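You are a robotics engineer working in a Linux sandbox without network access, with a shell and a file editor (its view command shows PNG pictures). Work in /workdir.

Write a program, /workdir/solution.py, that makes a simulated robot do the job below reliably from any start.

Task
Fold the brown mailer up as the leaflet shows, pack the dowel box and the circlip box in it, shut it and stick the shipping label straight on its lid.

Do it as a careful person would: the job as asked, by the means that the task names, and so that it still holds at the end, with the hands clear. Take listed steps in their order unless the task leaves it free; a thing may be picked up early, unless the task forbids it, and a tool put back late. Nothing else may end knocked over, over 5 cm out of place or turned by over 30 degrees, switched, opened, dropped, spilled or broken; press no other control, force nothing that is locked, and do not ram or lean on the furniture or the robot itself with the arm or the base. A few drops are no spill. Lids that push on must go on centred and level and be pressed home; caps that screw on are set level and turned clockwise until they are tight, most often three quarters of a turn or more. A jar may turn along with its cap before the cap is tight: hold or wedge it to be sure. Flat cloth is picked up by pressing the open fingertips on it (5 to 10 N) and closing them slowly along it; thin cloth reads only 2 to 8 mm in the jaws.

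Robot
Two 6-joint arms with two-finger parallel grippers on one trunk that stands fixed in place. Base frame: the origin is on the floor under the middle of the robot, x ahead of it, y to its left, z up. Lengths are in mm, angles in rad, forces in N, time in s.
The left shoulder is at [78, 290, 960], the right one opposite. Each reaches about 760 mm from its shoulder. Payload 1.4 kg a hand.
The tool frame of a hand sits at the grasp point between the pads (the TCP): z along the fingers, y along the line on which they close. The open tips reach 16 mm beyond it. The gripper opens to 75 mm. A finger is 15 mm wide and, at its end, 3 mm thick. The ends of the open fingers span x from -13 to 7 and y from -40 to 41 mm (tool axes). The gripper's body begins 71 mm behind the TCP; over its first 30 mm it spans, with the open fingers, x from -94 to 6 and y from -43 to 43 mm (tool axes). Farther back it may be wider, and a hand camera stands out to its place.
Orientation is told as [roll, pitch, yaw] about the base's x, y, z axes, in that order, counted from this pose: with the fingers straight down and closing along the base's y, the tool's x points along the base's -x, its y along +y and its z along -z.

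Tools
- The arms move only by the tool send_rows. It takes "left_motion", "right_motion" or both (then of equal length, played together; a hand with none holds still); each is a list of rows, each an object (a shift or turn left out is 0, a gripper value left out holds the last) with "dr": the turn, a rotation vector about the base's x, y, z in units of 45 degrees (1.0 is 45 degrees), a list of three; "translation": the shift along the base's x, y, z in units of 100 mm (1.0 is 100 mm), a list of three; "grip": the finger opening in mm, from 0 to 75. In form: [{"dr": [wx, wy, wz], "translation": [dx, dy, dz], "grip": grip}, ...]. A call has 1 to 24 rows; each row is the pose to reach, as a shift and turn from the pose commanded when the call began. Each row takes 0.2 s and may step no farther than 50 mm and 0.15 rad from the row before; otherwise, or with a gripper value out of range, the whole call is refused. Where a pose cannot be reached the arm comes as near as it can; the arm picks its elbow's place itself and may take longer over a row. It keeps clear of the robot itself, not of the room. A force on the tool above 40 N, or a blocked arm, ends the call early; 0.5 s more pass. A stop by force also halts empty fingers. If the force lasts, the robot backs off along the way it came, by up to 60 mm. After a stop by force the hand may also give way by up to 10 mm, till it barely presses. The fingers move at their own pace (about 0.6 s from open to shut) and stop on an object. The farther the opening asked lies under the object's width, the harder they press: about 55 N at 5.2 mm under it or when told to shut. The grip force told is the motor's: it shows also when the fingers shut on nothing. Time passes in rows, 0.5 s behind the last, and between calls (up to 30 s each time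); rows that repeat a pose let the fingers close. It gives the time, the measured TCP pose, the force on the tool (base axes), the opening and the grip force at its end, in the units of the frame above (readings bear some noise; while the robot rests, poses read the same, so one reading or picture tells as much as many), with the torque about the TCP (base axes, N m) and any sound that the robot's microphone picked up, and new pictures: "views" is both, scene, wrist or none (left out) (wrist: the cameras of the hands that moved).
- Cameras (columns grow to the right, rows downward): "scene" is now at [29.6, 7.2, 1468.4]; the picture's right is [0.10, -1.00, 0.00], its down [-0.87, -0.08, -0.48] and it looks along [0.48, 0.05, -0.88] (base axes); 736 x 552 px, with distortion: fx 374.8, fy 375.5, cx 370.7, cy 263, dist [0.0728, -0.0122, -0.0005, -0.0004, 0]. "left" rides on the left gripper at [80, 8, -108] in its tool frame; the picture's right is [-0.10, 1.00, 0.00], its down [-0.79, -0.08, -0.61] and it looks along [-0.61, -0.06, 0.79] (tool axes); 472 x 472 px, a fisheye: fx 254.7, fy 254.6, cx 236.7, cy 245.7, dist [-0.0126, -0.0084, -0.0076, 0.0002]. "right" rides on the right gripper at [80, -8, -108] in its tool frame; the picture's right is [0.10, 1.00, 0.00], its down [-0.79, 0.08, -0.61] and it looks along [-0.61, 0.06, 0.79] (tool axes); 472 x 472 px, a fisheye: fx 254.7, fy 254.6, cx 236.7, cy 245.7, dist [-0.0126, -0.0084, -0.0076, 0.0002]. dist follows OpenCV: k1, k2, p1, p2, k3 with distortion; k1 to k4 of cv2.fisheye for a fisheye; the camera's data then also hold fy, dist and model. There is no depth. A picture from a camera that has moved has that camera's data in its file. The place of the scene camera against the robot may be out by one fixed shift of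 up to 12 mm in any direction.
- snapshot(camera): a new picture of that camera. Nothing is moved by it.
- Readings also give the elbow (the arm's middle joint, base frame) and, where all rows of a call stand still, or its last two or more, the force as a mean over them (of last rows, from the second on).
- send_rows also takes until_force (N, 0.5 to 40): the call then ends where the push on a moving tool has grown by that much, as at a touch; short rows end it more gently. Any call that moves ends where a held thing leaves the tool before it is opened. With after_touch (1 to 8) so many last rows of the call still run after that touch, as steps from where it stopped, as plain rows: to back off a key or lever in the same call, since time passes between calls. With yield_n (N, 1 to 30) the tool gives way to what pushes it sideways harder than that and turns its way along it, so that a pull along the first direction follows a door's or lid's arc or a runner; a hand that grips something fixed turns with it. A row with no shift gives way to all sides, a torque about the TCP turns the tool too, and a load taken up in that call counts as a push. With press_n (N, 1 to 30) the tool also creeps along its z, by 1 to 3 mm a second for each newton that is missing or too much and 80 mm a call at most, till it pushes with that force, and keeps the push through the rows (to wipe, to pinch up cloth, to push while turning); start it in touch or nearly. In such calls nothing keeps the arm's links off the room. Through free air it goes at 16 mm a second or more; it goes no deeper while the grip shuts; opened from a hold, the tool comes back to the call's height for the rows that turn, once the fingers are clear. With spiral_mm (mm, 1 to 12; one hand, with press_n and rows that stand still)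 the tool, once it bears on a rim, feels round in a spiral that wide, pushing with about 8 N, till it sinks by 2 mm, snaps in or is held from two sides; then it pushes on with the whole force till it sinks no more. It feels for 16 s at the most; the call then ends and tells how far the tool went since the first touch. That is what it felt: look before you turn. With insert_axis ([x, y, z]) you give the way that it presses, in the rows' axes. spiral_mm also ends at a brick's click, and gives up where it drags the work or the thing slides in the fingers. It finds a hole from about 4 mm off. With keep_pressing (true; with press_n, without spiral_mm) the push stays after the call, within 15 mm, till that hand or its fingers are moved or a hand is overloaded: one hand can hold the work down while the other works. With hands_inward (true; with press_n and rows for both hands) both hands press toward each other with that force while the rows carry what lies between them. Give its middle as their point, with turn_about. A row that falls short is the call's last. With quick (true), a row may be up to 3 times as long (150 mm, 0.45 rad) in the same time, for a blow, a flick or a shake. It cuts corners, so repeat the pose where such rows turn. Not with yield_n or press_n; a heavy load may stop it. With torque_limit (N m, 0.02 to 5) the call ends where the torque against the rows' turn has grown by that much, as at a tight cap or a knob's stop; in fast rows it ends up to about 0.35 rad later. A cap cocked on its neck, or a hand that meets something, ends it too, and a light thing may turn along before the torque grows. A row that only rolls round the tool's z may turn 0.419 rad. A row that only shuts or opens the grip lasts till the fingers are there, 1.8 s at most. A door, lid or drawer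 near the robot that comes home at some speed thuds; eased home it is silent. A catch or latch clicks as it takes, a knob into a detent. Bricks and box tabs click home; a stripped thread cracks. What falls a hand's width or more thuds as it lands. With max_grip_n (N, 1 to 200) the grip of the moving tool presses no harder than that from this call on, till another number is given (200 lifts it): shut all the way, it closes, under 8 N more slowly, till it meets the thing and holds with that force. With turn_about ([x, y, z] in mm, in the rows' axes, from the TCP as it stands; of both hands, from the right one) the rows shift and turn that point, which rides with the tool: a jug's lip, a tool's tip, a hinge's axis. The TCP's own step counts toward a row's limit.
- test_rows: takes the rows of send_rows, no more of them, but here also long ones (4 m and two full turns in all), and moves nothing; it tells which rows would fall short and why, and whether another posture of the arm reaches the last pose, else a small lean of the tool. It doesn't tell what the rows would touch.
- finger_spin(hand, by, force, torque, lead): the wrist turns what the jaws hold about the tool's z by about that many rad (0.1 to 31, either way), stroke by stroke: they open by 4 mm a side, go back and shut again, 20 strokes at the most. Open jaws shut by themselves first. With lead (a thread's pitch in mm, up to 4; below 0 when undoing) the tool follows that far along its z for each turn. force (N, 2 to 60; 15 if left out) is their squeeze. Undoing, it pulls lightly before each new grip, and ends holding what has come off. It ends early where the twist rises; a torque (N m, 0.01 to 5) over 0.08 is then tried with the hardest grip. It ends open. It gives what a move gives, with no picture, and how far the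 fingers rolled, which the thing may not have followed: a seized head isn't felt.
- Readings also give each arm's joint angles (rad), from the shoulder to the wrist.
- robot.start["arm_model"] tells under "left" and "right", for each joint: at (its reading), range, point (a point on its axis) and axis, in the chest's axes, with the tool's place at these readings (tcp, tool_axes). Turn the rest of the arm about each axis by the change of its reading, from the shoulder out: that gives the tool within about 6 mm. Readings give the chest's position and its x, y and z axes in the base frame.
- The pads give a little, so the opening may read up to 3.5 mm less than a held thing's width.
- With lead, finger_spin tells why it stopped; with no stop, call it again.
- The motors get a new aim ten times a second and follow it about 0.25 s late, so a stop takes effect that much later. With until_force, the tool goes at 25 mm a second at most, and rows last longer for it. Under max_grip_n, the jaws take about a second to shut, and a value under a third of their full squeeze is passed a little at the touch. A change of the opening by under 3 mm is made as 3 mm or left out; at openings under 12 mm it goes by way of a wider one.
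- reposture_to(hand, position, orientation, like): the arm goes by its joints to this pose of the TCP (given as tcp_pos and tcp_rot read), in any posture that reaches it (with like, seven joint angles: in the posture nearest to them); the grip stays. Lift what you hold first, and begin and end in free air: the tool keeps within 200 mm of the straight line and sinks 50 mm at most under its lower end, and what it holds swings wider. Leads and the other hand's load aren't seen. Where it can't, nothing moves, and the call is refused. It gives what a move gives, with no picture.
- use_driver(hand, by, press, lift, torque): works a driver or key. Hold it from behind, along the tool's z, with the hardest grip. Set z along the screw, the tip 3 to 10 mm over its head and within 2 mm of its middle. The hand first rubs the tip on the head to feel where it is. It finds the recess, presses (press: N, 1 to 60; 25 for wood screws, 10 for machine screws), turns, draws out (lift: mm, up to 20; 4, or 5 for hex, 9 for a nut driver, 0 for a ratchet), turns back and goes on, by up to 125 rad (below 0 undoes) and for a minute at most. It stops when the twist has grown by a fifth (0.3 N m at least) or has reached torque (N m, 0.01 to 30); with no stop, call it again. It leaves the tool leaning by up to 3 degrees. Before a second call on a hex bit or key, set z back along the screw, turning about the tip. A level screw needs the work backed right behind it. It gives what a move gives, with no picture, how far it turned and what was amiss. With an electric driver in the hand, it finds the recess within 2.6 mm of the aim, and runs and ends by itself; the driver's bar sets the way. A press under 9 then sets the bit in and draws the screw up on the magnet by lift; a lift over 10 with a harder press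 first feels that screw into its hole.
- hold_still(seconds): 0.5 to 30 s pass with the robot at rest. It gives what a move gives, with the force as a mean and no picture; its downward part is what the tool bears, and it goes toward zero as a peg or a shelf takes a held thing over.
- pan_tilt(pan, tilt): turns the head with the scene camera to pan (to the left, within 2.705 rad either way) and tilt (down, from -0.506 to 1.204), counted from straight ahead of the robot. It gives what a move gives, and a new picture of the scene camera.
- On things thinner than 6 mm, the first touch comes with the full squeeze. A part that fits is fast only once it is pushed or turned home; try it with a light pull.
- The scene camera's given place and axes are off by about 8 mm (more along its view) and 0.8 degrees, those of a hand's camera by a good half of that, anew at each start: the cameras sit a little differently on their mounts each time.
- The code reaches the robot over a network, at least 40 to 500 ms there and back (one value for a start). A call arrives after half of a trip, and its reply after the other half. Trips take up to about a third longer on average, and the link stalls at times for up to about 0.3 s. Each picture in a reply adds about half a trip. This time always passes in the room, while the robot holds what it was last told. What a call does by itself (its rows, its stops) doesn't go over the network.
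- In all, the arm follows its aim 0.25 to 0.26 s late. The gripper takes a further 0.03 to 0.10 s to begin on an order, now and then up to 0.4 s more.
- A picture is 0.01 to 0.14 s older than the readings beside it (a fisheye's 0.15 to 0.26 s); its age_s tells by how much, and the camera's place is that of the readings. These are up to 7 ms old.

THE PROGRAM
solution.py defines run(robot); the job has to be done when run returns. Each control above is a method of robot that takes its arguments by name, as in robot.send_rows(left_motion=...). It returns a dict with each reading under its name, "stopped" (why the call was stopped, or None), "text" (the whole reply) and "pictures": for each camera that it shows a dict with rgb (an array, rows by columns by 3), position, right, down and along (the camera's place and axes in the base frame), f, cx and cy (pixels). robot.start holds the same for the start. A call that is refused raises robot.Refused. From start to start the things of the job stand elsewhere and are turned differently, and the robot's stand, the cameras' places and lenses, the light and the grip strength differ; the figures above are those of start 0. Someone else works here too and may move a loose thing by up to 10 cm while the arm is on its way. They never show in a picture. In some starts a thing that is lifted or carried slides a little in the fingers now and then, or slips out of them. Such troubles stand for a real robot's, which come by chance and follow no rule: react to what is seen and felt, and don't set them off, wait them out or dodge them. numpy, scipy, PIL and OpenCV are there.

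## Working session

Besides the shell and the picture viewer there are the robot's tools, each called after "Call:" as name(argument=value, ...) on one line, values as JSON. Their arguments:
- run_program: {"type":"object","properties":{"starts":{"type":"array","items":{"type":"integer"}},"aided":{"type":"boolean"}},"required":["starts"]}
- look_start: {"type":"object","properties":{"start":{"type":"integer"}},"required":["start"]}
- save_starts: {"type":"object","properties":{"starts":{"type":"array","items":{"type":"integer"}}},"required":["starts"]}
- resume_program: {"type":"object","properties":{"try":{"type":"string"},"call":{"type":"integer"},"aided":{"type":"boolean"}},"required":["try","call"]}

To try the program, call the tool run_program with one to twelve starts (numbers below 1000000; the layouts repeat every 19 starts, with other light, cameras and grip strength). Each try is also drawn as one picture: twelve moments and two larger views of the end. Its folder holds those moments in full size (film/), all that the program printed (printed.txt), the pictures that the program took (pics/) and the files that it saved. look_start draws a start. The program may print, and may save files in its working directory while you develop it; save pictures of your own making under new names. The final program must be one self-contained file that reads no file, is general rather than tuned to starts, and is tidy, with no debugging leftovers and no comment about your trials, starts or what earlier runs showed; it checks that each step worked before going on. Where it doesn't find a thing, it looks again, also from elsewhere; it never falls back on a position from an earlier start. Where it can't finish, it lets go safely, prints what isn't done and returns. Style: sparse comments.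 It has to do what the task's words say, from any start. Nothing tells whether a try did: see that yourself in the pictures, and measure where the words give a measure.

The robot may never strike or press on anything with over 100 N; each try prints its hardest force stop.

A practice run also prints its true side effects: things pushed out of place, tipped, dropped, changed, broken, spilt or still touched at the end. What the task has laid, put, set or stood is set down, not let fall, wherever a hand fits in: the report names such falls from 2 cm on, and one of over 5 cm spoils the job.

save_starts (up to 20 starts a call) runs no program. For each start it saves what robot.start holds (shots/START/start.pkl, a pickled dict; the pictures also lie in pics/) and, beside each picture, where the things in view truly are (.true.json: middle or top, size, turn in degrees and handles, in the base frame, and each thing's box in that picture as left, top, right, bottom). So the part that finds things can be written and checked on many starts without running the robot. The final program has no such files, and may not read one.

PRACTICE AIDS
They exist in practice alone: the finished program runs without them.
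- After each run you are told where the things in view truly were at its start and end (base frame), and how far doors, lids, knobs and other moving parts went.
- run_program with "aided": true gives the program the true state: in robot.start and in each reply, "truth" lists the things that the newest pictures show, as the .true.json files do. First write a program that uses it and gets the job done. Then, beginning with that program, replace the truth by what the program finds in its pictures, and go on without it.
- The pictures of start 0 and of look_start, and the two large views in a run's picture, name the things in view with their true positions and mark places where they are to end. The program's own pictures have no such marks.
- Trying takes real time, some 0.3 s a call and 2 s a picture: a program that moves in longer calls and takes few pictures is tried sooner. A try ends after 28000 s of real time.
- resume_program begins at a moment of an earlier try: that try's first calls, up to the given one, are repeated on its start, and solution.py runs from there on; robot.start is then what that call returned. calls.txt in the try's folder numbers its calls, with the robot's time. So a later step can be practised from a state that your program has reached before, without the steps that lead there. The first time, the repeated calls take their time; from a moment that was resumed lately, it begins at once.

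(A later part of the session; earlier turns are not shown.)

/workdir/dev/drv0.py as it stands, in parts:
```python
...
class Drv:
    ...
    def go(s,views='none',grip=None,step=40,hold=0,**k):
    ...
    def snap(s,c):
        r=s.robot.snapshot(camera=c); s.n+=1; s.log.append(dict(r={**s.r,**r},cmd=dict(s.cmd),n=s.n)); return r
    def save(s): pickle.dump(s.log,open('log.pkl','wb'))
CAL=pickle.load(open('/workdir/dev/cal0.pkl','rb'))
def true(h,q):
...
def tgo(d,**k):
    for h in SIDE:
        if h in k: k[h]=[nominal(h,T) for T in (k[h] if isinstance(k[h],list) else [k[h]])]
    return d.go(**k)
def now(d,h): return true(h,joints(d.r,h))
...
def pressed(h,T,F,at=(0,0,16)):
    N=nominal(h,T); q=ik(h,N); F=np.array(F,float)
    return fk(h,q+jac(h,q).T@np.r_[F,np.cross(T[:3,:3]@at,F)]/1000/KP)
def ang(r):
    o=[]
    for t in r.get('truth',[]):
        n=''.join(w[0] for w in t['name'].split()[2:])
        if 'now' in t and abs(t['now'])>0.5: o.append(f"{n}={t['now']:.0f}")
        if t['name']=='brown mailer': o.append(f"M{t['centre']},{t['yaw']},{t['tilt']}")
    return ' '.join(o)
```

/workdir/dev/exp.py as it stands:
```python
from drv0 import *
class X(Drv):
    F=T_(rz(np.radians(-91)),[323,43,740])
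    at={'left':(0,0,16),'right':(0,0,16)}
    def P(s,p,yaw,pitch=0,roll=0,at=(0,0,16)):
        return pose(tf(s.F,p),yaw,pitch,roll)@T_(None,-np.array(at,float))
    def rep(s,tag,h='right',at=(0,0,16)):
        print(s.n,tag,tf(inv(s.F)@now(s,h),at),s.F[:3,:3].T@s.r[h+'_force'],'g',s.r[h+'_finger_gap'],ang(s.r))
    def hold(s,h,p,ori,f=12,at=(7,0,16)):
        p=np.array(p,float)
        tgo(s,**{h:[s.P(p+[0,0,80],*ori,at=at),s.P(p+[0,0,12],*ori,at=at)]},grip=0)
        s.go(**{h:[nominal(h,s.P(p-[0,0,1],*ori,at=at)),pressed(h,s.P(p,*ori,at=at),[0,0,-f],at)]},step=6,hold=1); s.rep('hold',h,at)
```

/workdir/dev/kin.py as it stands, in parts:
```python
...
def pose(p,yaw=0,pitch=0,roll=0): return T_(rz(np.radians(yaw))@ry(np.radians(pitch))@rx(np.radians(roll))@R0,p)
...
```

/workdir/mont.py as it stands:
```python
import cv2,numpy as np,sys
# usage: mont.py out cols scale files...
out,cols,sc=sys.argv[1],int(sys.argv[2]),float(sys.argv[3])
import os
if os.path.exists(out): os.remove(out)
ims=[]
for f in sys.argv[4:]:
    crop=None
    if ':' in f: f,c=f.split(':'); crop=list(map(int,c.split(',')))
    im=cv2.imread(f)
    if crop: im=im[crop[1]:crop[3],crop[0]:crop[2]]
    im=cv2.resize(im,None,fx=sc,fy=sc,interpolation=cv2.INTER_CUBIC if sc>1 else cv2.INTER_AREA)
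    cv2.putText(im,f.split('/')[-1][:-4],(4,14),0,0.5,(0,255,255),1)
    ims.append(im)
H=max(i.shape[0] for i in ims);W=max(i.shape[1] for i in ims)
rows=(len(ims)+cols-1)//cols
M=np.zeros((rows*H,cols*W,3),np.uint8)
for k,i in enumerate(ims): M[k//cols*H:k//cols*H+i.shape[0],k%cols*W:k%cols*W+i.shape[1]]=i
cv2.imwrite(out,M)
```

Call:
run_program(starts=[0], aided=true)

```text
start 0: the program ran to its end; ended at 76 s after 33 calls; force stops 0; side effects: mb mailer is still touched; picture: runs/007_start0/film.png
truly, at the start (base frame, mm): brown mailer middle [323.0, 43.0, 741.0], turned -91.0 degrees; dowel box middle [564.0, -256.0, 748.0], turned -102.0 degrees; brown mailer inside top [327.0, 42.0, 743.0], turned -91.0 degrees; circlip box middle [464.0, -216.0, 749.0], turned -3.0 degrees; shipping label middle [511.0, 326.0, 815.0], turned -60.0 degrees; brown mailer left outer wall middle [325.0, 162.0, 741.0], turned to -0.0 degrees (shut 90.0, open 0.0); brown mailer left wall top middle [326.0, 195.0, 741.0], turned to 0.0 degrees (shut 90.0, open 0.0); brown mailer left front ear middle [242.0, 153.0, 741.0], turned to -0.0 degrees (shut 90.0, open 0.0); brown mailer left inner wall middle [326.0, 229.0, 741.0], turned to 0.0 degrees (shut 90.0, open 0.0); brown mailer left back ear middle [408.0, 150.0, 741.0], turned to 0.0 degrees (shut 90.0, open 0.0); brown mailer front wall middle [239.0, 44.0, 741.0], turned to 0.0 degrees (shut 90.0, open 0.0); brown mailer back wall middle [408.0, 41.0, 741.0], turned to -0.0 degrees (shut 90.0, open 0.0); brown mailer left lid wing middle [493.0, 139.0, 741.0], turned to 0.0 degrees (shut 90.0, open 0.0); brown mailer lid middle [491.0, 40.0, 741.0], turned to -0.0 degrees (shut 90.0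, open 0.0); brown mailer right front ear middle [238.0, -65.0, 741.0], turned to -0.0 degrees (shut 90.0, open 0.0); brown mailer right outer wall middle [321.0, -76.0, 741.0], turned to -0.0 degrees (shut 90.0, open 0.0)
truly, at the end (base frame, mm): brown mailer middle [328.0, 44.0, 741.0], turned -87.0 degrees; dowel box middle [564.0, -256.0, 748.0], turned -102.0 degrees; brown mailer inside top [332.0, 44.0, 743.0], turned -87.0 degrees; circlip box middle [464.0, -216.0, 749.0], turned -3.0 degrees; shipping label middle [511.0, 326.0, 815.0], turned -60.0 degrees; brown mailer left outer wall middle [323.0, 163.0, 741.0], turned to 0.0 degrees (shut 90.0, open 0.0); brown mailer left wall top middle [321.0, 197.0, 742.0], turned to -0.0 degrees (shut 90.0, open 0.0); brown mailer left back ear middle [406.0, 157.0, 742.0], turned to 0.0 degrees (shut 90.0, open 0.0); brown mailer left front ear middle [240.0, 149.0, 742.0], turned to 0.0 degrees (shut 90.0, open 0.0); brown mailer front wall middle [244.0, 40.0, 742.0], turned to 0.0 degrees (shut 90.0, open 0.0); brown mailer back wall middle [413.0, 48.0, 741.0], turned to 0.0 degrees (shut 90.0, open 0.0); brown mailer left inner wall middle [319.0, 230.0, 742.0], turned to -0.0 degrees (shut 90.0, open 0.0); brown mailer left lid wing middle [491.0, 151.0, 741.0], turned to 0.0 degrees (shut 90.0, open 0.0); brown mailer lid middle [495.0, 52.0, 742.0], turned to -0.0 degrees (shut 90.0, open 0.0); brown mailer right outer wall middle [334.0, -75.0, 742.0], turned to 0.0 degrees (shut 90.0, open 0.0); brown mailer right back ear middle [416.0, -60.0, 742.0], turned to -0.0 degrees (shut 90.0, open 0.0)
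truly, parts that move: brown mailer left outer wall turns from 90 (shut) to 0 (open) degrees: -0 at the start, -0 to -0 on the way, 0 at the end; brown mailer left wall top turns from 90 (shut) to 0 (open) degrees: 0 at the start, 0 to 0 on the way, -0 at the end; brown mailer left front ear turns from 90 (shut) to 0 (open) degrees: -0 at the start, -0 to -0 on the way, 0 at the end; brown mailer left inner wall turns from 90 (shut) to 0 (open) degrees: 0 at the start, 0 to 0 on the way, -0 at the end; brown mailer left back ear turns from 90 (shut) to 0 (open) degrees: 0 at the start, 0 to 0 on the way, 0 at the end; brown mailer front wall turns from 90 (shut) to 0 (open) degrees: 0 at the start, 0 to 0 on the way, 0 at the end; brown mailer back wall turns from 90 (shut) to 0 (open) degrees: -0 at the start, -0 to -0 on the way, 0 at the end; brown mailer left lid wing turns from 90 (shut) to 0 (open) degrees: 0 at the start, 0 to 0 on the way, 0 at the end
3 hold [-62.9  -0.7   1.9] [ 0.2 -1.9 15.1] g 0.0 M[323.0, 43.0, 741.0],-91.0,0
5 wing down [144.2 176.9   1. ] [ 1.1 -2.5  2. ] g 30.0 M[323.0, 43.0, 741.0],-91.0,0
6 wing edge [125.1 176.7   1.6] [ 1.4 -1.   0.8] g 30.0 M[323.0, 43.0, 741.0],-91.0,0
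7 wing edge [114.2 174.1   2.2] [3.3 1.4 1.8] g 30.0 M[328.0, 44.0, 741.0],-87.0,0
8 wing20 [114.2 174.1  11.9] [ 0.7 -3.3  1.4] g 30.0 M[328.0, 44.0, 741.0],-87.0,0
9 wing50 [102.3 177.5  27.7] [0.2 2.1 0.6] g 30.0 M[328.0, 44.0, 741.0],-87.0,0
10 wing90 [ 80.6 178.5  37.5] [ 0.8 -3.3  1. ] g 30.0 M[328.0, 44.0, 741.0],-87.0,0
11 wing free [140.2 177.6  98.5] [-0.1 -0.3 -1.2] g 30.0 M[328.0, 44.0, 741.0],-87.0,0
M[328.0, 44.0, 741.0],-87.0,0
15 ear down [149.3  81.4   1.6] [ 1.1 -0.8  3. ] g 0.0 M[328.0, 44.0, 741.0],-87.0,0
16 ear edge [127.4  80.5   2.9] [ 1.9 -0.3  0. ] g 0.0 M[328.0, 44.0, 741.0],-87.0,0
17 ear edge [126.4  80.2   3.9] [ 3.2 -0.  -0.4] g 0.0 M[328.0, 44.0, 741.0],-87.0,0
18 ear20 [119.9  80.1  16.3] [-0.1  0.7  0. ] g 0.0 M[328.0, 44.0, 741.0],-87.0,0
19 ear50 [107.9  78.   26.2] [ 0.1 -1.5 -0.7] g 0.0 M[328.0, 44.0, 741.0],-87.0,0
20 ear90 [87.1 78.4 34.4] [ 0.4 -1.9  0.7] g 0.0 M[328.0, 44.0, 741.0],-87.0,0
21 ear free [145.2  76.1  97.3] [-0.8  0.4 -0.8] g 0.0 M[328.0, 44.0, 741.0],-87.0,0
M[328.0, 44.0, 741.0],-87.0,0
25 side down [227.4  19.9   3. ] [ 0.8 -2.1  4. ] g 29.8 M[328.0, 44.0, 741.0],-87.0,0
26 side edge [212.   22.    3.5] [4.4 0.8 2.2] g 30.0 M[328.0, 44.0, 741.0],-87.0,0
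27 side edge [211.4  21.2   3.7] [ 6.2 -0.9  1.7] g 30.2 M[328.0, 44.0, 741.0],-87.0,0
28 side20 [196.9  20.8  42.1] [ 0.5  0.8 -0.4] g 30.0 M[328.0, 44.0, 741.0],-87.0,0
29 side50 [160.6  18.4  85.5] [ 0.6 -0.7 -0.4] g 30.0 M[328.0, 44.0, 741.0],-87.0,0
30 side90 [ 89.   18.9 116.4] [-0.2  0.1 -0.2] g 30.0 M[328.0, 44.0, 741.0],-87.0,0
31 side free [223.7  18.8 177.1] [-0.2 -2.  -0.4] g 30.0 M[328.0, 44.0, 741.0],-87.0,0
M[328.0, 44.0, 741.0],-87.0,0
```

```bash
cd /workdir; P=runs/007_start0/pics; F=($(ls $P/*_right.png)); echo ${#F[@]}; python3 mont.py v/a.png 3 2.5 ${F[2]}:130,120,330,300 ${F[8]}:130,120,330,300 ${F[14]}:130,120,330,300
```

```text
19
```

View /workdir/v/a.png

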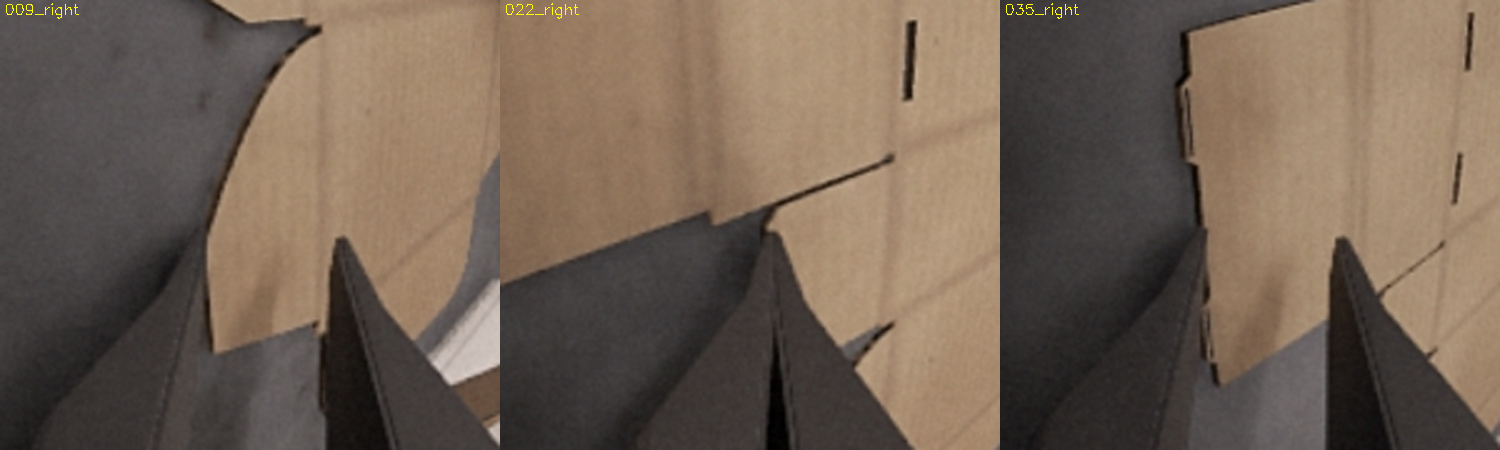

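```bash
cd /workdir; python3 - <<'E'
s=open('dev/exp.py').read()
s=s.replace("def hold(s,h,p,ori,f=12,at=(7,0,16)):","def hold(s,h,p,ori,f=12,at=(7,0,16),g=0):").replace("]},grip=0)","]},grip=g)")
open('dev/exp.py','w').write(s)
E
cat > solution.py <<'E'
import sys; sys.path.insert(0,'/workdir/dev')
from exp import *
def run(robot):
    d=X(robot); P=d.P; Fr=d.F[:3,:3]; h='left'
    d.go(left=pose([300,300,950]),right=pose([300,-250,950]),grip=0)
    d.hold('right',[60,0,3],(70,-20),18,g=75)
    for name,hinge,out,L,ori,g in [('ear',[-85,80,1.5],[-1,0,0],50,(0,4,-12),60),('wing',[-78,178,1.5],[-1,0,0],51.5,(0,0,-25),60),('side',[-88,0,1.5],[-1,0,0],127.5,(0,4,-12),60)]:
        hinge=np.array(hinge);out=np.array(out); at=(0,g/2,16)
        e=hinge+out*L
        tgo(d,left=[P(e+out*10+[0,0,60],*ori,at=at),P(e+out*10+[0,0,8],*ori,at=at)],grip=g)
        d.go(left=pressed(h,P(e+out*10+[0,0,-1.5],*ori,at=at),[0,0,-3],at),step=5,hold=1); d.rep(name+' down',h,at=at)
        d.go(left=pressed(h,P(e+[0,0,-1.5],*ori,at=at),Fr@(-out*7+[0,0,-2]),at),step=5,hold=1,views='wrist'); d.rep(name+' edge',h,at=at)
        for z in (3,8,15,25,35):
            a=np.arcsin(z/L); u=out*np.cos(a)+[0,0,np.sin(a)]
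            d.go(left=pressed(h,P(hinge+u*L,*ori,at=at),-Fr@u*6,at),views='wrist',step=2); d.rep(name+str(z),h,at=at)
        tgo(d,left=P(hinge+out*(L+10)+[0,0,L+50],*ori,at=at),views='wrist'); d.rep(name+' free',h,at=at)
    d.save()
E
```

```text
(no output)
```

Call:
run_program(starts=[0], aided=true)

```text
start 0: the program ran to its end; ended at 61 s after 30 calls; force stops 0; side effects: mb mailer is still touched; picture: runs/008_start0/film.png
truly, at the start (base frame, mm): brown mailer middle [323.0, 43.0, 741.0], turned -91.0 degrees; dowel box middle [564.0, -256.0, 748.0], turned -102.0 degrees; brown mailer inside top [327.0, 42.0, 743.0], turned -91.0 degrees; circlip box middle [464.0, -216.0, 749.0], turned -3.0 degrees; shipping label middle [511.0, 326.0, 815.0], turned -60.0 degrees; brown mailer left outer wall middle [325.0, 162.0, 741.0], turned to -0.0 degrees (shut 90.0, open 0.0); brown mailer left wall top middle [326.0, 195.0, 741.0], turned to 0.0 degrees (shut 90.0, open 0.0); brown mailer left front ear middle [242.0, 153.0, 741.0], turned to -0.0 degrees (shut 90.0, open 0.0); brown mailer left inner wall middle [326.0, 229.0, 741.0], turned to 0.0 degrees (shut 90.0, open 0.0); brown mailer left back ear middle [408.0, 150.0, 741.0], turned to 0.0 degrees (shut 90.0, open 0.0); brown mailer front wall middle [239.0, 44.0, 741.0], turned to 0.0 degrees (shut 90.0, open 0.0); brown mailer back wall middle [408.0, 41.0, 741.0], turned to -0.0 degrees (shut 90.0, open 0.0); brown mailer left lid wing middle [493.0, 139.0, 741.0], turned to 0.0 degrees (shut 90.0, open 0.0); brown mailer lid middle [491.0, 40.0, 741.0], turned to -0.0 degrees (shut 90.0, open 0.0); brown mailer right front ear middle [238.0, -65.0, 741.0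], turned to -0.0 degrees (shut 90.0, open 0.0); brown mailer right outer wall middle [321.0, -76.0, 741.0], turned to -0.0 degrees (shut 90.0, open 0.0)
truly, at the end (base frame, mm): brown mailer middle [325.0, 41.0, 741.0], turned -93.0 degrees; dowel box middle [564.0, -256.0, 748.0], turned -102.0 degrees; brown mailer inside top [329.0, 41.0, 743.0], turned -93.0 degrees; circlip box middle [464.0, -216.0, 749.0], turned -3.0 degrees; shipping label middle [511.0, 326.0, 815.0], turned -60.0 degrees; brown mailer right outer wall middle [320.0, -78.0, 741.0], turned to 0.0 degrees (shut 90.0, open 0.0); brown mailer right wall top middle [318.0, -112.0, 742.0], turned to -0.0 degrees (shut 90.0, open 0.0); brown mailer right back ear middle [403.0, -71.0, 741.0], turned to 0.0 degrees (shut 90.0, open 0.0); brown mailer right front ear middle [237.0, -64.0, 742.0], turned to 0.0 degrees (shut 90.0, open 0.0); brown mailer back wall middle [410.0, 37.0, 741.0], turned to 0.0 degrees (shut 90.0, open 0.0); brown mailer front wall middle [241.0, 45.0, 742.0], turned to 0.0 degrees (shut 90.0, open 0.0); brown mailer right inner wall middle [317.0, -145.0, 742.0], turned to -0.0 degrees (shut 90.0, open 0.0); brown mailer right lid wing middle [488.0, -66.0, 742.0], turned to 0.0 degrees (shut 90.0, open 0.0); brown mailer lid middle [492.0, 33.0, 742.0], turned to 0.1 degrees (shut 90.0, open 0.0); brown mailer left outer wall middle [330.0, 160.0, 742.0], turned to 0.0 degrees (shut 90.0, open 0.0); brown mailer left back ear middle [413.0, 146.0, 742.0], turned to 1.0 degrees (shut 90.0, open 0.0)
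truly, parts that move: brown mailer left outer wall turns from 90 (shut) to 0 (open) degrees: -0 at the start, -0 to -0 on the way, 0 at the end; brown mailer left wall top turns from 90 (shut) to 0 (open) degrees: 0 at the start, 0 to 0 on the way, -0 at the end; brown mailer left front ear turns from 90 (shut) to 0 (open) degrees: -0 at the start, -0 to -0 on the way, 0 at the end; brown mailer left inner wall turns from 90 (shut) to 0 (open) degrees: 0 at the start, 0 to 0 on the way, -0 at the end; brown mailer left back ear turns from 90 (shut) to 0 (open) degrees: 0 at the start, 0 to 2.9 on the way, 1 at the end; brown mailer front wall turns from 90 (shut) to 0 (open) degrees: 0 at the start, 0 to 0 on the way, 0 at the end; brown mailer back wall turns from 90 (shut) to 0 (open) degrees: -0 at the start, -0 to 1.2 on the way, 0 at the end; brown mailer left lid wing turns from 90 (shut) to 0 (open) degrees: 0 at the start, 0 to 5.6 on the way, 0 at the end
3 hold [61.3  0.8  2.3] [-0.4  1.5 18.1] g 74.9 M[323.0, 43.0, 741.0],-91.0,0
5 ear down [-145.5   81.4    1.3] [-0.3 -0.7  3.7] g 59.8 M[323.0, 43.0, 741.0],-91.0,0
6 ear edge [-130.    81.6    2.2] [-5.8  1.   1.4] g 60.2 M[323.0, 42.0, 741.0],-91.0,0
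7 ear3 [-131.2   81.7    3.2] [-4.9 -0.9  0.5] g 60.2 M[323.0, 42.0, 741.0],-91.0,0 lbe=1
8 ear8 [-130.9   81.1    5. ] [-2.9  2.1 -0.7] g 60.2 M[323.0, 42.0, 741.0],-91.0,0 lbe=3
9 ear15 [-108.5   77.9   12.7] [-0.3 -0.9  0.2] g 59.8 M[323.0, 42.0, 741.0],-91.0,0 lbe=1
10 ear25 [-105.7   80.3   19.6] [-0.2 -0.2 -0.4] g 59.8 M[323.0, 42.0, 741.0],-91.0,0 lbe=1
11 ear35 [-102.2   79.5   26.4] [-0.7 -0.9 -0.4] g 59.8 M[323.0, 42.0, 741.0],-91.0,0 lbe=1
12 ear free [-143.4   79.    99.4] [ 0.  -0.3 -1.7] g 59.8 M[323.0, 42.0, 741.0],-91.0,0 lbe=1
14 wing down [-141.3  177.5    1.2] [0.8 0.8 4. ] g 59.8 M[323.0, 42.0, 741.0],-91.0,0 lbe=1
15 wing edge [-119.3  177.8    1. ] [-5.3 -0.1  1. ] g 60.0 M[325.0, 41.0, 741.0],-92.0,0 lbe=1
16 wing3 [-119.1  178.2    3. ] [-3.5  0.5  0.3] g 60.0 M[325.0, 41.0, 741.0],-93.0,0 llw=2 lbe=1
17 wing8 [-118.9  178.7    5.5] [-3.3  1.5  0.2] g 60.0 M[325.0, 41.0, 741.0],-93.0,0 llw=4 lbe=1
18 wing15 [-119.1  178.6    9.8] [-3.2  4.4 -0.8] g 60.0 M[325.0, 41.0, 741.0],-93.0,0 llw=6 lbe=1 bw=1
19 wing25 [-103.6  172.1   16.2] [ 1.3 -0.3 -0.8] g 59.8 M[325.0, 41.0, 741.0],-93.0,0 lbe=1
20 wing35 [-98.1 171.5  25.8] [ 0.1  0.2 -0.6] g 59.8 M[325.0, 41.0, 741.0],-93.0,0 lbe=1
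21 wing free [-138.4  176.3   98.5] [ 0.3  0.5 -1.6] g 59.8 M[325.0, 41.0, 741.0],-93.0,0 lbe=1
23 side down [-223.9    2.8    1.7] [ 1.7 -0.1  3.2] g 59.8 M[325.0, 41.0, 741.0],-93.0,0 lbe=1
24 side edge [-210.6    2.5    2.1] [-6.8  0.5  3. ] g 60.2 M[325.0, 41.0, 741.0],-93.0,0 lbe=1
25 side3 [-210.7    0.4    2.4] [-4.5 -0.1 -1. ] g 60.2 M[325.0, 41.0, 741.0],-93.0,0 lbe=1
26 side8 [-192.3   -0.5   10.2] [-0.3  0.3 -0.7] g 59.8 M[325.0, 41.0, 741.0],-93.0,0 lbe=1
27 side15 [-192.    -1.5   15.6] [-0.6  1.  -0.7] g 59.8 M[325.0, 41.0, 741.0],-93.0,0 lbe=1
28 side25 [-189.6   -1.1   26.1] [-1.1  0.9 -0.3] g 59.8 M[325.0, 41.0, 741.0],-93.0,0 lbe=1
29 side35 [-188.9   -1.    34.8] [0.3 0.5 0.9] g 59.8 M[325.0, 41.0, 741.0],-93.0,0 lbe=1
30 side free [-222.4   -1.2  178.9] [ 0.1 -2.8  0. ] g 59.8 M[325.0, 41.0, 741.0],-93.0,0 lbe=1
```

```bash
cd /workdir; cat > solution.py <<'E'
import sys; sys.path.insert(0,'/workdir/dev')
from exp import *
def run(robot):
    d=X(robot); P=d.P; Fr=d.F[:3,:3]; h='left'
    d.go(left=pose([300,300,950]),right=pose([300,-250,950]),grip=0)
    d.hold('right',[60,0,3],(70,-20),18,g=75)
    hinge=np.array([-88,0,1.5]);out=np.array([-1.,0,0]);L=127.5; e=hinge+out*L
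    T=[]
    for f in (2,5):
        for ori in [(0,-6,-5),(0,4,-5),(0,-6,-15),(0,8,-15),(0,-10,-35),(0,10,-35),(0,0,-60)]: T.append((ori,60,(0,30,16),f))
    for f in (2,5):
        for ori in [(90,0,0),(90,7,0),(90,20,0)]: T.append((ori,0,(7,0,16),f))
    for ori,g,at,f in T:
        low=min(tf(P([0,0,0],*ori,at=at),[[7,at[1],16],[-13,at[1],13]])[:,2])-740
        Q=lambda p:P(p-[0,0,low],*ori,at=at)
        tgo(d,left=[Q(e+out*8+[0,0,25]),Q(e+out*8+[0,0,5])],grip=g)
        d.go(left=[pressed(h,Q(e+out*8+[0,0,-1.5]),[0,0,-3],at)]*2+[pressed(h,Q(e+[0,0,-1.5]),Fr@(-out*(f+2)+[0,0,-2.5]),at)],step=5,hold=1)
        a0=tf(inv(d.F)@now(d,h),at); f0=Fr.T@d.r[h+'_force']
        W=[]
        for z in (2,6,12,20):
            a=np.arcsin(z/L); u=out*np.cos(a)+[0,0,np.sin(a)]
            W.append(pressed(h,Q(hinge+u*L),-Fr@u*f,at))
        d.go(left=W,views='wrist',step=5)
        print(ori,f,a0,f0,tf(inv(d.F)@now(d,h),at),Fr.T@d.r[h+'_force'],ang(d.r),[t['centre'][2] for t in d.r['truth'] if 'left inner' in t['name']])
        tgo(d,left=Q(e+out*15+[0,0,15]))
    d.save()
E
```

```text
(no output)
```

Call:
run_program(starts=[0], aided=true)

```text
start 0: the program ran to its end; ended at 173 s after 83 calls; force stops 1, the hardest at 40 N; side effects: mb mailer is still touched; picture: runs/009_start0/film.png
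truly, at the start (base frame, mm): brown mailer middle [323.0, 43.0, 741.0], turned -91.0 degrees; dowel box middle [564.0, -256.0, 748.0], turned -102.0 degrees; brown mailer inside top [327.0, 42.0, 743.0], turned -91.0 degrees; circlip box middle [464.0, -216.0, 749.0], turned -3.0 degrees; shipping label middle [511.0, 326.0, 815.0], turned -60.0 degrees; brown mailer left outer wall middle [325.0, 162.0, 741.0], turned to -0.0 degrees (shut 90.0, open 0.0); brown mailer left wall top middle [326.0, 195.0, 741.0], turned to 0.0 degrees (shut 90.0, open 0.0); brown mailer left front ear middle [242.0, 153.0, 741.0], turned to -0.0 degrees (shut 90.0, open 0.0); brown mailer left inner wall middle [326.0, 229.0, 741.0], turned to 0.0 degrees (shut 90.0, open 0.0); brown mailer left back ear middle [408.0, 150.0, 741.0], turned to 0.0 degrees (shut 90.0, open 0.0); brown mailer front wall middle [239.0, 44.0, 741.0], turned to 0.0 degrees (shut 90.0, open 0.0); brown mailer back wall middle [408.0, 41.0, 741.0], turned to -0.0 degrees (shut 90.0, open 0.0); brown mailer left lid wing middle [493.0, 139.0, 741.0], turned to 0.0 degrees (shut 90.0, open 0.0); brown mailer lid middle [491.0, 40.0, 741.0], turned to -0.0 degrees (shut 90.0, open 0.0); brown mailer right front ear middle [238.0, -65.0, 741.0], turned to -0.0 degrees (shut 90.0, open 0.0); brown mailer right outer wall middle [321.0, -76.0, 741.0], turned to -0.0 degrees (shut 90.0, open 0.0)
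truly, at the end (base frame, mm): brown mailer middle [324.0, 31.0, 741.0], turned -93.0 degrees; dowel box middle [564.0, -256.0, 748.0], turned -102.0 degrees; brown mailer inside top [328.0, 31.0, 743.0], turned -93.0 degrees; shipping label middle [511.0, 326.0, 815.0], turned -60.0 degrees; brown mailer right outer wall middle [317.0, -88.0, 742.0], turned to 0.0 degrees (shut 90.0, open 0.0); brown mailer left inner wall middle [335.0, 217.0, 742.0], turned to 0.4 degrees (shut 90.0, open 0.0); brown mailer back wall middle [409.0, 26.0, 741.0], turned to -0.0 degrees (shut 90.0, open 0.0); brown mailer right back ear middle [400.0, -83.0, 742.0], turned to 0.0 degrees (shut 90.0, open 0.0); brown mailer front wall middle [240.0, 36.0, 742.0], turned to 0.1 degrees (shut 90.0, open 0.0); brown mailer right wall top middle [315.0, -122.0, 742.0], turned to -0.0 degrees (shut 90.0, open 0.0); brown mailer left wall top middle [333.0, 183.0, 742.0], turned to 0.3 degrees (shut 90.0, open 0.0); brown mailer right front ear middle [234.0, -73.0, 742.0], turned to 0.0 degrees (shut 90.0, open 0.0); brown mailer left outer wall middle [331.0, 150.0, 742.0], turned to 0.0 degrees (shut 90.0, open 0.0); brown mailer right inner wall middle [313.0, -155.0, 742.0], turned to -0.0 degrees (shut 90.0, open 0.0); brown mailer left front ear middle [248.0, 144.0, 742.0], turned to -0.0 degrees (shut 90.0, open 0.0); brown mailer right lid wing middle [485.0, -79.0, 742.0], turned to 0.0 degrees (shut 90.0, open 0.0)
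truly, parts that move: brown mailer left outer wall turns from 90 (shut) to 0 (open) degrees: -0 at the start, -0 to 5.5 on the way, 0 at the end; brown mailer left wall top turns from 90 (shut) to 0 (open) degrees: 0 at the start, 0 to 4.3 on the way, 0.3 at the end; brown mailer left front ear turns from 90 (shut) to 0 (open) degrees: -0 at the start, -0 to -0 on the way, -0 at the end; brown mailer left inner wall turns from 90 (shut) to 0 (open) degrees: 0 at the start, 0 to 3.9 on the way, 0.4 at the end; brown mailer left back ear turns from 90 (shut) to 0 (open) degrees: 0 at the start, 0 to 0 on the way, 0 at the end; brown mailer front wall turns from 90 (shut) to 0 (open) degrees: 0 at the start, 0 to 0.1 on the way, 0.1 at the end; brown mailer back wall turns from 90 (shut) to 0 (open) degrees: -0 at the start, -0 to -0 on the way, -0 at the end; brown mailer left lid wing turns from 90 (shut) to 0 (open) degrees: 0 at the start, 0 to 0 on the way, 0 at the end
2] M[323.0, 43.0, 741.0],-91.0,0 liw=2 lwt=2 low=5 [752.0]
(0, -10, -35) 2 [-213.8   -0.4    3.5] [-4.4  0.3  4.1] [-212.5   -2.7   20.9] [0.2 0.6 0.2] M[323.0, 43.0, 741.0],-91.0,0 liw=1 lwt=1 [743.0]
(0, 10, -35) 2 [-212.9    1.1    3.7] [-3.5  0.1  3.4] [-209.3   -2.1   20.4] [-0.5  0.5  0.4] M[323.0, 43.0, 741.0],-91.0,0 liw=1 lwt=1 [743.0]
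(0, 0, -60) 2 [-216.2    0.7    3.2] [-3.2  0.7  3.5] [-210.3   -2.8   20.9] [-1.   1.1 -2.2] M[323.0, 43.0, 741.0],-91.0,0 liw=1 lwt=1 [743.0]
(0, -6, -5) 5 [-210.9   -3.1    1.9] [-7.1  0.7  1.4] [-210.3   -3.1   19.5] [-3.8 -0.4 -0.3] M[323.0, 42.0, 741.0],-91.0,0 liw=4 lwt=4 low=5 [754.0]
(0, 4, -5) 5 [-211.9   -0.4    1.6] [-7.2  0.7  3.1] [-210.9   -1.5   16.9] [-3.9  0.3 -0.5] M[323.0, 42.0, 741.0],-91.0,0 liw=3 lwt=4 low=4 [753.0]
(0, -6, -15) 5 [-211.3   -0.7    2.4] [-7.  -1.   3.5] [-210.9   -1.3   19. ] [-4.2  1.  -0.2] M[323.0, 42.0, 741.0],-91.0,0 liw=3 lwt=4 low=5 [754.0]
(0, 8, -15) 5 [-211.5    1.3    2.6] [-7.2  1.5  4. ] [-210.9    0.1   17.1] [-5.   0.5  0.2] M[323.0, 42.0, 741.0],-91.0,0 liw=3 lwt=4 low=4 [752.0]
49 !! ['stopped in row 10 (left hand): the force on the tool passed its limit at 40 N (the readings are from after the stop); the commanded pose is now the measured one']
(0, -10, -35) 5 [-218.8   -2.4    3.5] [0.1 0.2 0.1] [-196.8   -9.    24.3] [-0.8  0.2 -1.1] M[323.0, 40.0, 741.0],-91.0,0 liw=1 lwt=1 [742.0]
(0, 10, -35) 5 [-205.4   -1.1    3.7] [-3.1  0.8  1.9] [-198.4   -3.1   22.5] [-0.8  0.5 -0.2] M[324.0, 34.0, 741.0],-93.0,0 liw=1 lwt=1 [743.0]
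(0, 0, -60) 5 [-205.3   -3.     3.3] [-2.7  1.1  2.5] [-202.3   -3.1   24.3] [ 0.1 -0.5 -0.7] M[323.0, 33.0, 741.0],-93.0,0 liw=1 [742.0]
(90, 0, 0) 2 [-205.8   -3.6    1.2] [-2.3 -0.8  4. ] [-205.7   -3.5   20.9] [ 0.4 -0.5 -0.2] M[324.0, 33.0, 741.0],-93.0,0 liw=1 [742.0]
(90, 7, 0) 2 [-206.2   -4.3    2.9] [-2.5  0.1  2.7] [-206.2   -4.    21.1] [-0.6  0.5  0.5] M[324.0, 34.0, 741.0],-93.0,0 liw=1 [742.0]
(90, 20, 0) 2 [-207.9   -5.1    6.1] [ 0.  -0.6 -0.1] [-207.1   -5.5   25.2] [ 0.3  0.3 -0.6] M[324.0, 34.0, 741.0],-93.0,0 liw=1 [742.0]
(90, 0, 0) 5 [-202.9   -4.5    1.4] [-3.8  0.6  0.6] [-195.7   -6.    22.6] [-0.6 -0.5 -1. ] M[324.0, 32.0, 741.0],-93.0,0 low=1 [743.0]
(90, 7, 0) 5 [-201.6   -1.6    3.5] [-3.7 -0.4  3. ] [-197.4   -7.    21.4] [-0.   0.1  0.3] M[324.0, 30.0, 741.0],-93.0,0 [742.0]
(90, 20, 0) 5 [-197.7   -9.8    8.8] [-0.5  0.2  0.4] [-196.3   -8.7   29.3] [-1.   0.5 -1.8] M[324.0, 31.0, 741.0],-93.0,0 [742.0]
```

```bash
cd /workdir; head -5 runs/009_start0/printed.txt
```

```text
3 hold [62.6  0.9  1.9] [ 0.1  0.8 17. ] g 74.9 M[323.0, 43.0, 741.0],-91.0,0
(0, -6, -5) 2 [-212.3   -2.1    1.6] [-3.9 -1.3  3.2] [-211.9   -2.5   18.4] [-1.1 -0.3 -0.9] M[323.0, 43.0, 741.0],-91.0,0 liw=2 lwt=3 low=5 [753.0]
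(0, 4, -5) 2 [-213.7    0.7    1.2] [-3.8  0.4  3.6] [-212.     0.1   18.1] [-0.5 -0.  -1.5] M[323.0, 43.0, 741.0],-91.0,0 liw=2 lwt=3 low=6 [754.0]
(0, -6, -15) 2 [-212.7   -0.8    2.3] [-3.5  0.9  3.3] [-210.4   -0.8   20. ] [-0.5 -0.  -0.5] M[323.0, 43.0, 741.0],-91.0,0 liw=1 lwt=1 [743.0]
(0, 8, -15) 2 [-213.3    1.5    2.2] [-3.3  0.   3.4] [-212.7    0.4   16.9] [-0.4  0.3 -0.2] M[323.0, 43.0, 741.0],-91.0,0 liw=2 lwt=2 low=5 [752.0]
```

```bash
cd /workdir; cat > solution.py <<'E'
import sys; sys.path.insert(0,'/workdir/dev')
from exp import *
def run(robot):
    d=X(robot); P=d.P; Fr=d.F[:3,:3]; h='left'
    d.go(left=pose([300,300,950]),right=pose([300,-250,950]),grip=0)
    d.hold('right',[60,0,3],(70,-20),18,g=75)
    for hinge,L,name in (([-85,80,1.5],50,'lbe'),([-85,-78,1.5],50,'lfe')):
        hinge=np.array(hinge);out=np.array([-1.,0,0]); e=hinge+out*L
        ori=(0,0,-6) if name=='lbe' else (0,6,-6); g=75; at=(0,g/2,16)
        Q=lambda p:P(p,*ori,at=at)
        U=lambda a:out*np.cos(np.radians(a))+[0,0,np.sin(np.radians(a))]
        tgo(d,left=[Q(e+out*8+[0,0,80]),Q(e+out*8+[0,0,5])],grip=g)
        d.go(left=[pressed(h,Q(e+out*8+[0,0,-1.5]),[0,0,-3],at)]*2+[pressed(h,Q(e+[0,0,-1.5]),Fr@(-out*5+[0,0,-2.5]),at)],step=5,hold=1)
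        d.go(left=[pressed(h,Q(hinge+U(a)*(L-a*.1)),-Fr@U(a)*4,at) for a in (2,6,12,20,30,40)],views='wrist',step=5); d.rep('40',h,at)
        for A in ((60,90,110,130,150) if name=='lbe' else (125,)):
            tgo(d,left=[Q(hinge+U(a)*(L-12)) for a in range(50,A+1,10)],views='wrist',step=8); d.rep(f'at {A}',h,at)
            if name=='lfe':
                d.r=robot.hold_still(seconds=10)
            tgo(d,left=[Q(hinge+U(a)*(L-12)) for a in range(A-10,19,-10)],views='wrist',step=8); d.rep(f'  off',h,at)
        for t in (5,30,30):
            d.r=robot.hold_still(seconds=t); d.snap('left'); print(t,ang(d.log[-1]['r']))
        tgo(d,left=[Q(e+out*8+[0,0,10]),Q(e+out*8+[0,0,80])],views='both')
    d.save()
E
```

```text
(no output)
```

Call:
run_program(starts=[0], aided=true)

```text
start 0: the program ran to its end; ended at 210 s after 36 calls; force stops 0; side effects: mb mailer is still touched; picture: runs/010_start0/film.png
truly, at the start (base frame, mm): brown mailer middle [323.0, 43.0, 741.0], turned -91.0 degrees; dowel box middle [564.0, -256.0, 748.0], turned -102.0 degrees; brown mailer inside top [327.0, 42.0, 743.0], turned -91.0 degrees; circlip box middle [464.0, -216.0, 749.0], turned -3.0 degrees; shipping label middle [511.0, 326.0, 815.0], turned -60.0 degrees; brown mailer left outer wall middle [325.0, 162.0, 741.0], turned to -0.0 degrees (shut 90.0, open 0.0); brown mailer left wall top middle [326.0, 195.0, 741.0], turned to 0.0 degrees (shut 90.0, open 0.0); brown mailer left front ear middle [242.0, 153.0, 741.0], turned to -0.0 degrees (shut 90.0, open 0.0); brown mailer left inner wall middle [326.0, 229.0, 741.0], turned to 0.0 degrees (shut 90.0, open 0.0); brown mailer left back ear middle [408.0, 150.0, 741.0], turned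 to 0.0 degrees (shut 90.0, open 0.0); brown mailer front wall middle [239.0, 44.0, 741.0], turned to 0.0 degrees (shut 90.0, open 0.0); brown mailer back wall middle [408.0, 41.0, 741.0], turned to -0.0 degrees (shut 90.0, open 0.0); brown mailer left lid wing middle [493.0, 139.0, 741.0], turned to 0.0 degrees (shut 90.0, open 0.0); brown mailer lid middle [491.0, 40.0, 741.0], turned to -0.0 degrees (shut 90.0, open 0.0); brown mailer right front ear middle [238.0, -65.0, 741.0], turned to -0.0 degrees (shut 90.0, open 0.0); brown mailer right outer wall middle [321.0, -76.0, 741.0], turned to -0.0 degrees (shut 90.0, open 0.0)
truly, at the end (base frame, mm): brown mailer middle [321.0, 39.0, 741.0], turned -90.0 degrees; dowel box middle [564.0, -256.0, 748.0], turned -102.0 degrees; brown mailer inside top [325.0, 39.0, 743.0], turned -90.0 degrees; circlip box middle [464.0, -216.0, 749.0], turned -3.0 degrees; shipping label middle [511.0, 326.0, 815.0], turned -60.0 degrees; brown mailer right outer wall middle [322.0, -80.0, 742.0], turned to 0.1 degrees (shut 90.0, open 0.0); brown mailer right wall top middle [322.0, -114.0, 742.0], turned to -0.0 degrees (shut 90.0, open 0.0); brown mailer right back ear middle [405.0, -69.0, 742.0], turned to 0.0 degrees (shut 90.0, open 0.0); brown mailer left front ear middle [238.0, 148.0, 742.0], turned to 1.1 degrees (shut 90.0, open 0.0); brown mailer right front ear middle [239.0, -70.0, 742.0], turned to 0.0 degrees (shut 90.0, open 0.0); brown mailer back wall middle [406.0, 40.0, 742.0], turned to 0.0 degrees (shut 90.0, open 0.0); brown mailer front wall middle [237.0, 39.0, 742.0], turned to 0.1 degrees (shut 90.0, open 0.0); brown mailer left outer wall middle [321.0, 158.0, 742.0], turned to 0.1 degrees (shut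 90.0, open 0.0); brown mailer left wall top middle [321.0, 192.0, 742.0], turned to -0.0 degrees (shut 90.0, open 0.0); brown mailer right inner wall middle [322.0, -147.0, 742.0], turned to -0.0 degrees (shut 90.0, open 0.0); brown mailer left inner wall middle [321.0, 225.0, 742.0], turned to -0.0 degrees (shut 90.0, open 0.0)
truly, parts that move: brown mailer left outer wall turns from 90 (shut) to 0 (open) degrees: -0 at the start, -0 to 0.2 on the way, 0.1 at the end; brown mailer left wall top turns from 90 (shut) to 0 (open) degrees: 0 at the start, 0 to 0 on the way, -0 at the end; brown mailer left front ear turns from 90 (shut) to 0 (open) degrees: -0 at the start, -0 to 1.3 on the way, 1.1 at the end; brown mailer left inner wall turns from 90 (shut) to 0 (open) degrees: 0 at the start, 0 to 0 on the way, -0 at the end; brown mailer left back ear turns from 90 (shut) to 0 (open) degrees: 0 at the start, 0 to 26.2 on the way, 10.3 at the end; brown mailer front wall turns from 90 (shut) to 0 (open) degrees: 0 at the start, 0 to 0.1 on the way, 0.1 at the end; brown mailer back wall turns from 90 (shut) to 0 (open) degrees: -0 at the start, -0 to -0 on the way, 0 at the end; brown mailer left lid wing turns from 90 (shut) to 0 (open) degrees: 0 at the start, 0 to 0 on the way, -0 at the end
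3 hold [62.2  1.2  2. ] [ 1.2  0.7 16.7] g 74.9 M[323.0, 43.0, 741.0],-91.0,0
6 40 [-126.9   79.5   23.5] [-3.2  0.8  0.4] g 74.9 M[323.0, 42.0, 741.0],-91.0,0 lbe=26
7 at 60 [-116.9   76.9   32.2] [-1.4 -0.  -0.3] g 74.9 M[323.0, 42.0, 741.0],-91.0,0 lbe=13
8   off [-120.7   82.1   16.8] [0.9 0.6 0.5] g 74.9 M[323.0, 42.0, 741.0],-91.0,0 lbe=13
9 at 90 [-88.2  81.4  40.3] [-0.8 -2.2 -0.5] g 74.9 M[323.0, 42.0, 741.0],-91.0,0 lbe=13
10   off [-119.9   81.8   17.8] [ 0.3 -0.4  1.2] g 74.9 M[323.0, 42.0, 741.0],-91.0,0 lbe=13
11 at 110 [-74.9  81.3  37.8] [-1.8  2.2  0. ] g 74.9 M[323.0, 42.0, 741.0],-91.0,0 lbe=13
12   off [-120.7   82.    18.7] [-0.2 -0.1 -0.1] g 74.9 M[323.0, 42.0, 741.0],-91.0,0 lbe=13
13 at 130 [-73.9  80.3  38.1] [-5.8 -3.   3.7] g 74.6 M[323.0, 42.0, 741.0],-91.0,0 lbe=13
14   off [-120.8   81.8   18.2] [0.8 0.  0.7] g 74.9 M[323.0, 42.0, 741.0],-91.0,0 lbe=13
15 at 150 [-72.6  80.9  37.9] [-8.7 -2.6  7.4] g 74.4 M[323.0, 42.0, 741.0],-91.0,0 lbe=13
16   off [-120.5   82.6   17.8] [-0.1 -0.9  0.5] g 74.9 M[323.0, 42.0, 741.0],-91.0,0 lbe=13
5 M[323.0, 42.0, 741.0],-91.0,0 lbe=13
30 M[323.0, 42.0, 741.0],-91.0,0 lbe=13
30 M[323.0, 42.0, 741.0],-91.0,0 lbe=13
23 40 [-107.6  -73.3   27.8] [ 0.5  1.2 -0.8] g 74.9 M[323.0, 42.0, 741.0],-91.0,0 lfe=1
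24 !! ['the left forearm leant on something, up to 4 N']
24 at 125 [-111.8  -85.8   47.6] [-17.   -2.    8.2] g 73.4 M[321.0, 40.0, 741.0],-90.0,0 lfe=1
25 !! ['the left forearm leant on something, up to 6 N']
25   off [-120.8  -76.5   18.8] [ 1.1 -0.4  0.1] g 74.9 M[321.0, 39.0, 741.0],-90.0,0 lfe=1
5 M[321.0, 39.0, 741.0],-90.0,0 lfe=1
30 M[321.0, 39.0, 741.0],-90.0,0 lfe=1
30 M[321.0, 39.0, 741.0],-90.0,0 lfe=1
```

```bash
cd /workdir; cat > solution.py <<'E'
import sys; sys.path.insert(0,'/workdir/dev')
from exp import *
def run(robot):
    d=X(robot); P=d.P; Fr=d.F[:3,:3]; h='left'
    d.go(left=pose([300,300,950]),right=pose([300,-250,950]),grip=0)
    d.hold('right',[75,0,3],(80,-30),18,g=75)
    for hinge,L,name in (([-85,80,1.5],50,'lbe'),([-78,178,1.5],51.5,'llw')):
        hinge=np.array(hinge);out=np.array([-1.,0,0]); e=hinge+out*L
        ori=(0,0,-6); g=75; at=(0,g/2,16)
        Q=lambda p:P(p,*ori,at=at)
        U=lambda a:out*np.cos(np.radians(a))+[0,0,np.sin(np.radians(a))]
        tgo(d,left=[Q(e+out*8+[0,0,80]),Q(e+out*8+[0,0,5])],grip=g)
        d.go(left=[pressed(h,Q(e+out*8+[0,0,-1.5]),[0,0,-3],at)]*2+[pressed(h,Q(e+[0,0,-1.5]),Fr@(-out*5+[0,0,-2.5]),at)],step=5,hold=1)
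        d.go(left=[pressed(h,Q(hinge+U(a)*L),-out@Fr.T*3.5,at) for a in (2,6,12,20,30,40)],views='wrist',step=5); d.rep('40',h,at)
        tgo(d,left=Q(e+out*10+[0,0,20]))
        ori=(0,0,-35); g=0; at=(0,0,16)
        tgo(d,left=[Q(e+out*10+[0,0,20]),Q(e+out*10+[0,0,3])],grip=0,views='wrist'); d.rep('re',h,at)
        tgo(d,left=[Q(hinge+out*35+[0,0,2]),Q(hinge+U(20)*35)],step=8)
        for A in ((60,90,110,130,150,165) if name=='lbe' else (125,)):
            tgo(d,left=[Q(hinge+U(a)*35) for a in range(30,A+1,15)],views='wrist',step=12); d.rep(f'at {A}',h,at)
            if name!='lbe':
                d.r=robot.hold_still(seconds=10)
            tgo(d,left=[Q(hinge+U(a)*35) for a in range(A-15,14,-15)],views='wrist',step=12); d.rep(f'  off',h,at)
        for t in (5,30,30):
            d.r=robot.hold_still(seconds=t); d.snap('left'); print(t,ang(d.log[-1]['r']))
        tgo(d,left=[Q(e+out*8+[0,0,10]),Q(e+out*8+[0,0,80])],views='both')
    d.save()
E
```

```text
(no output)
```

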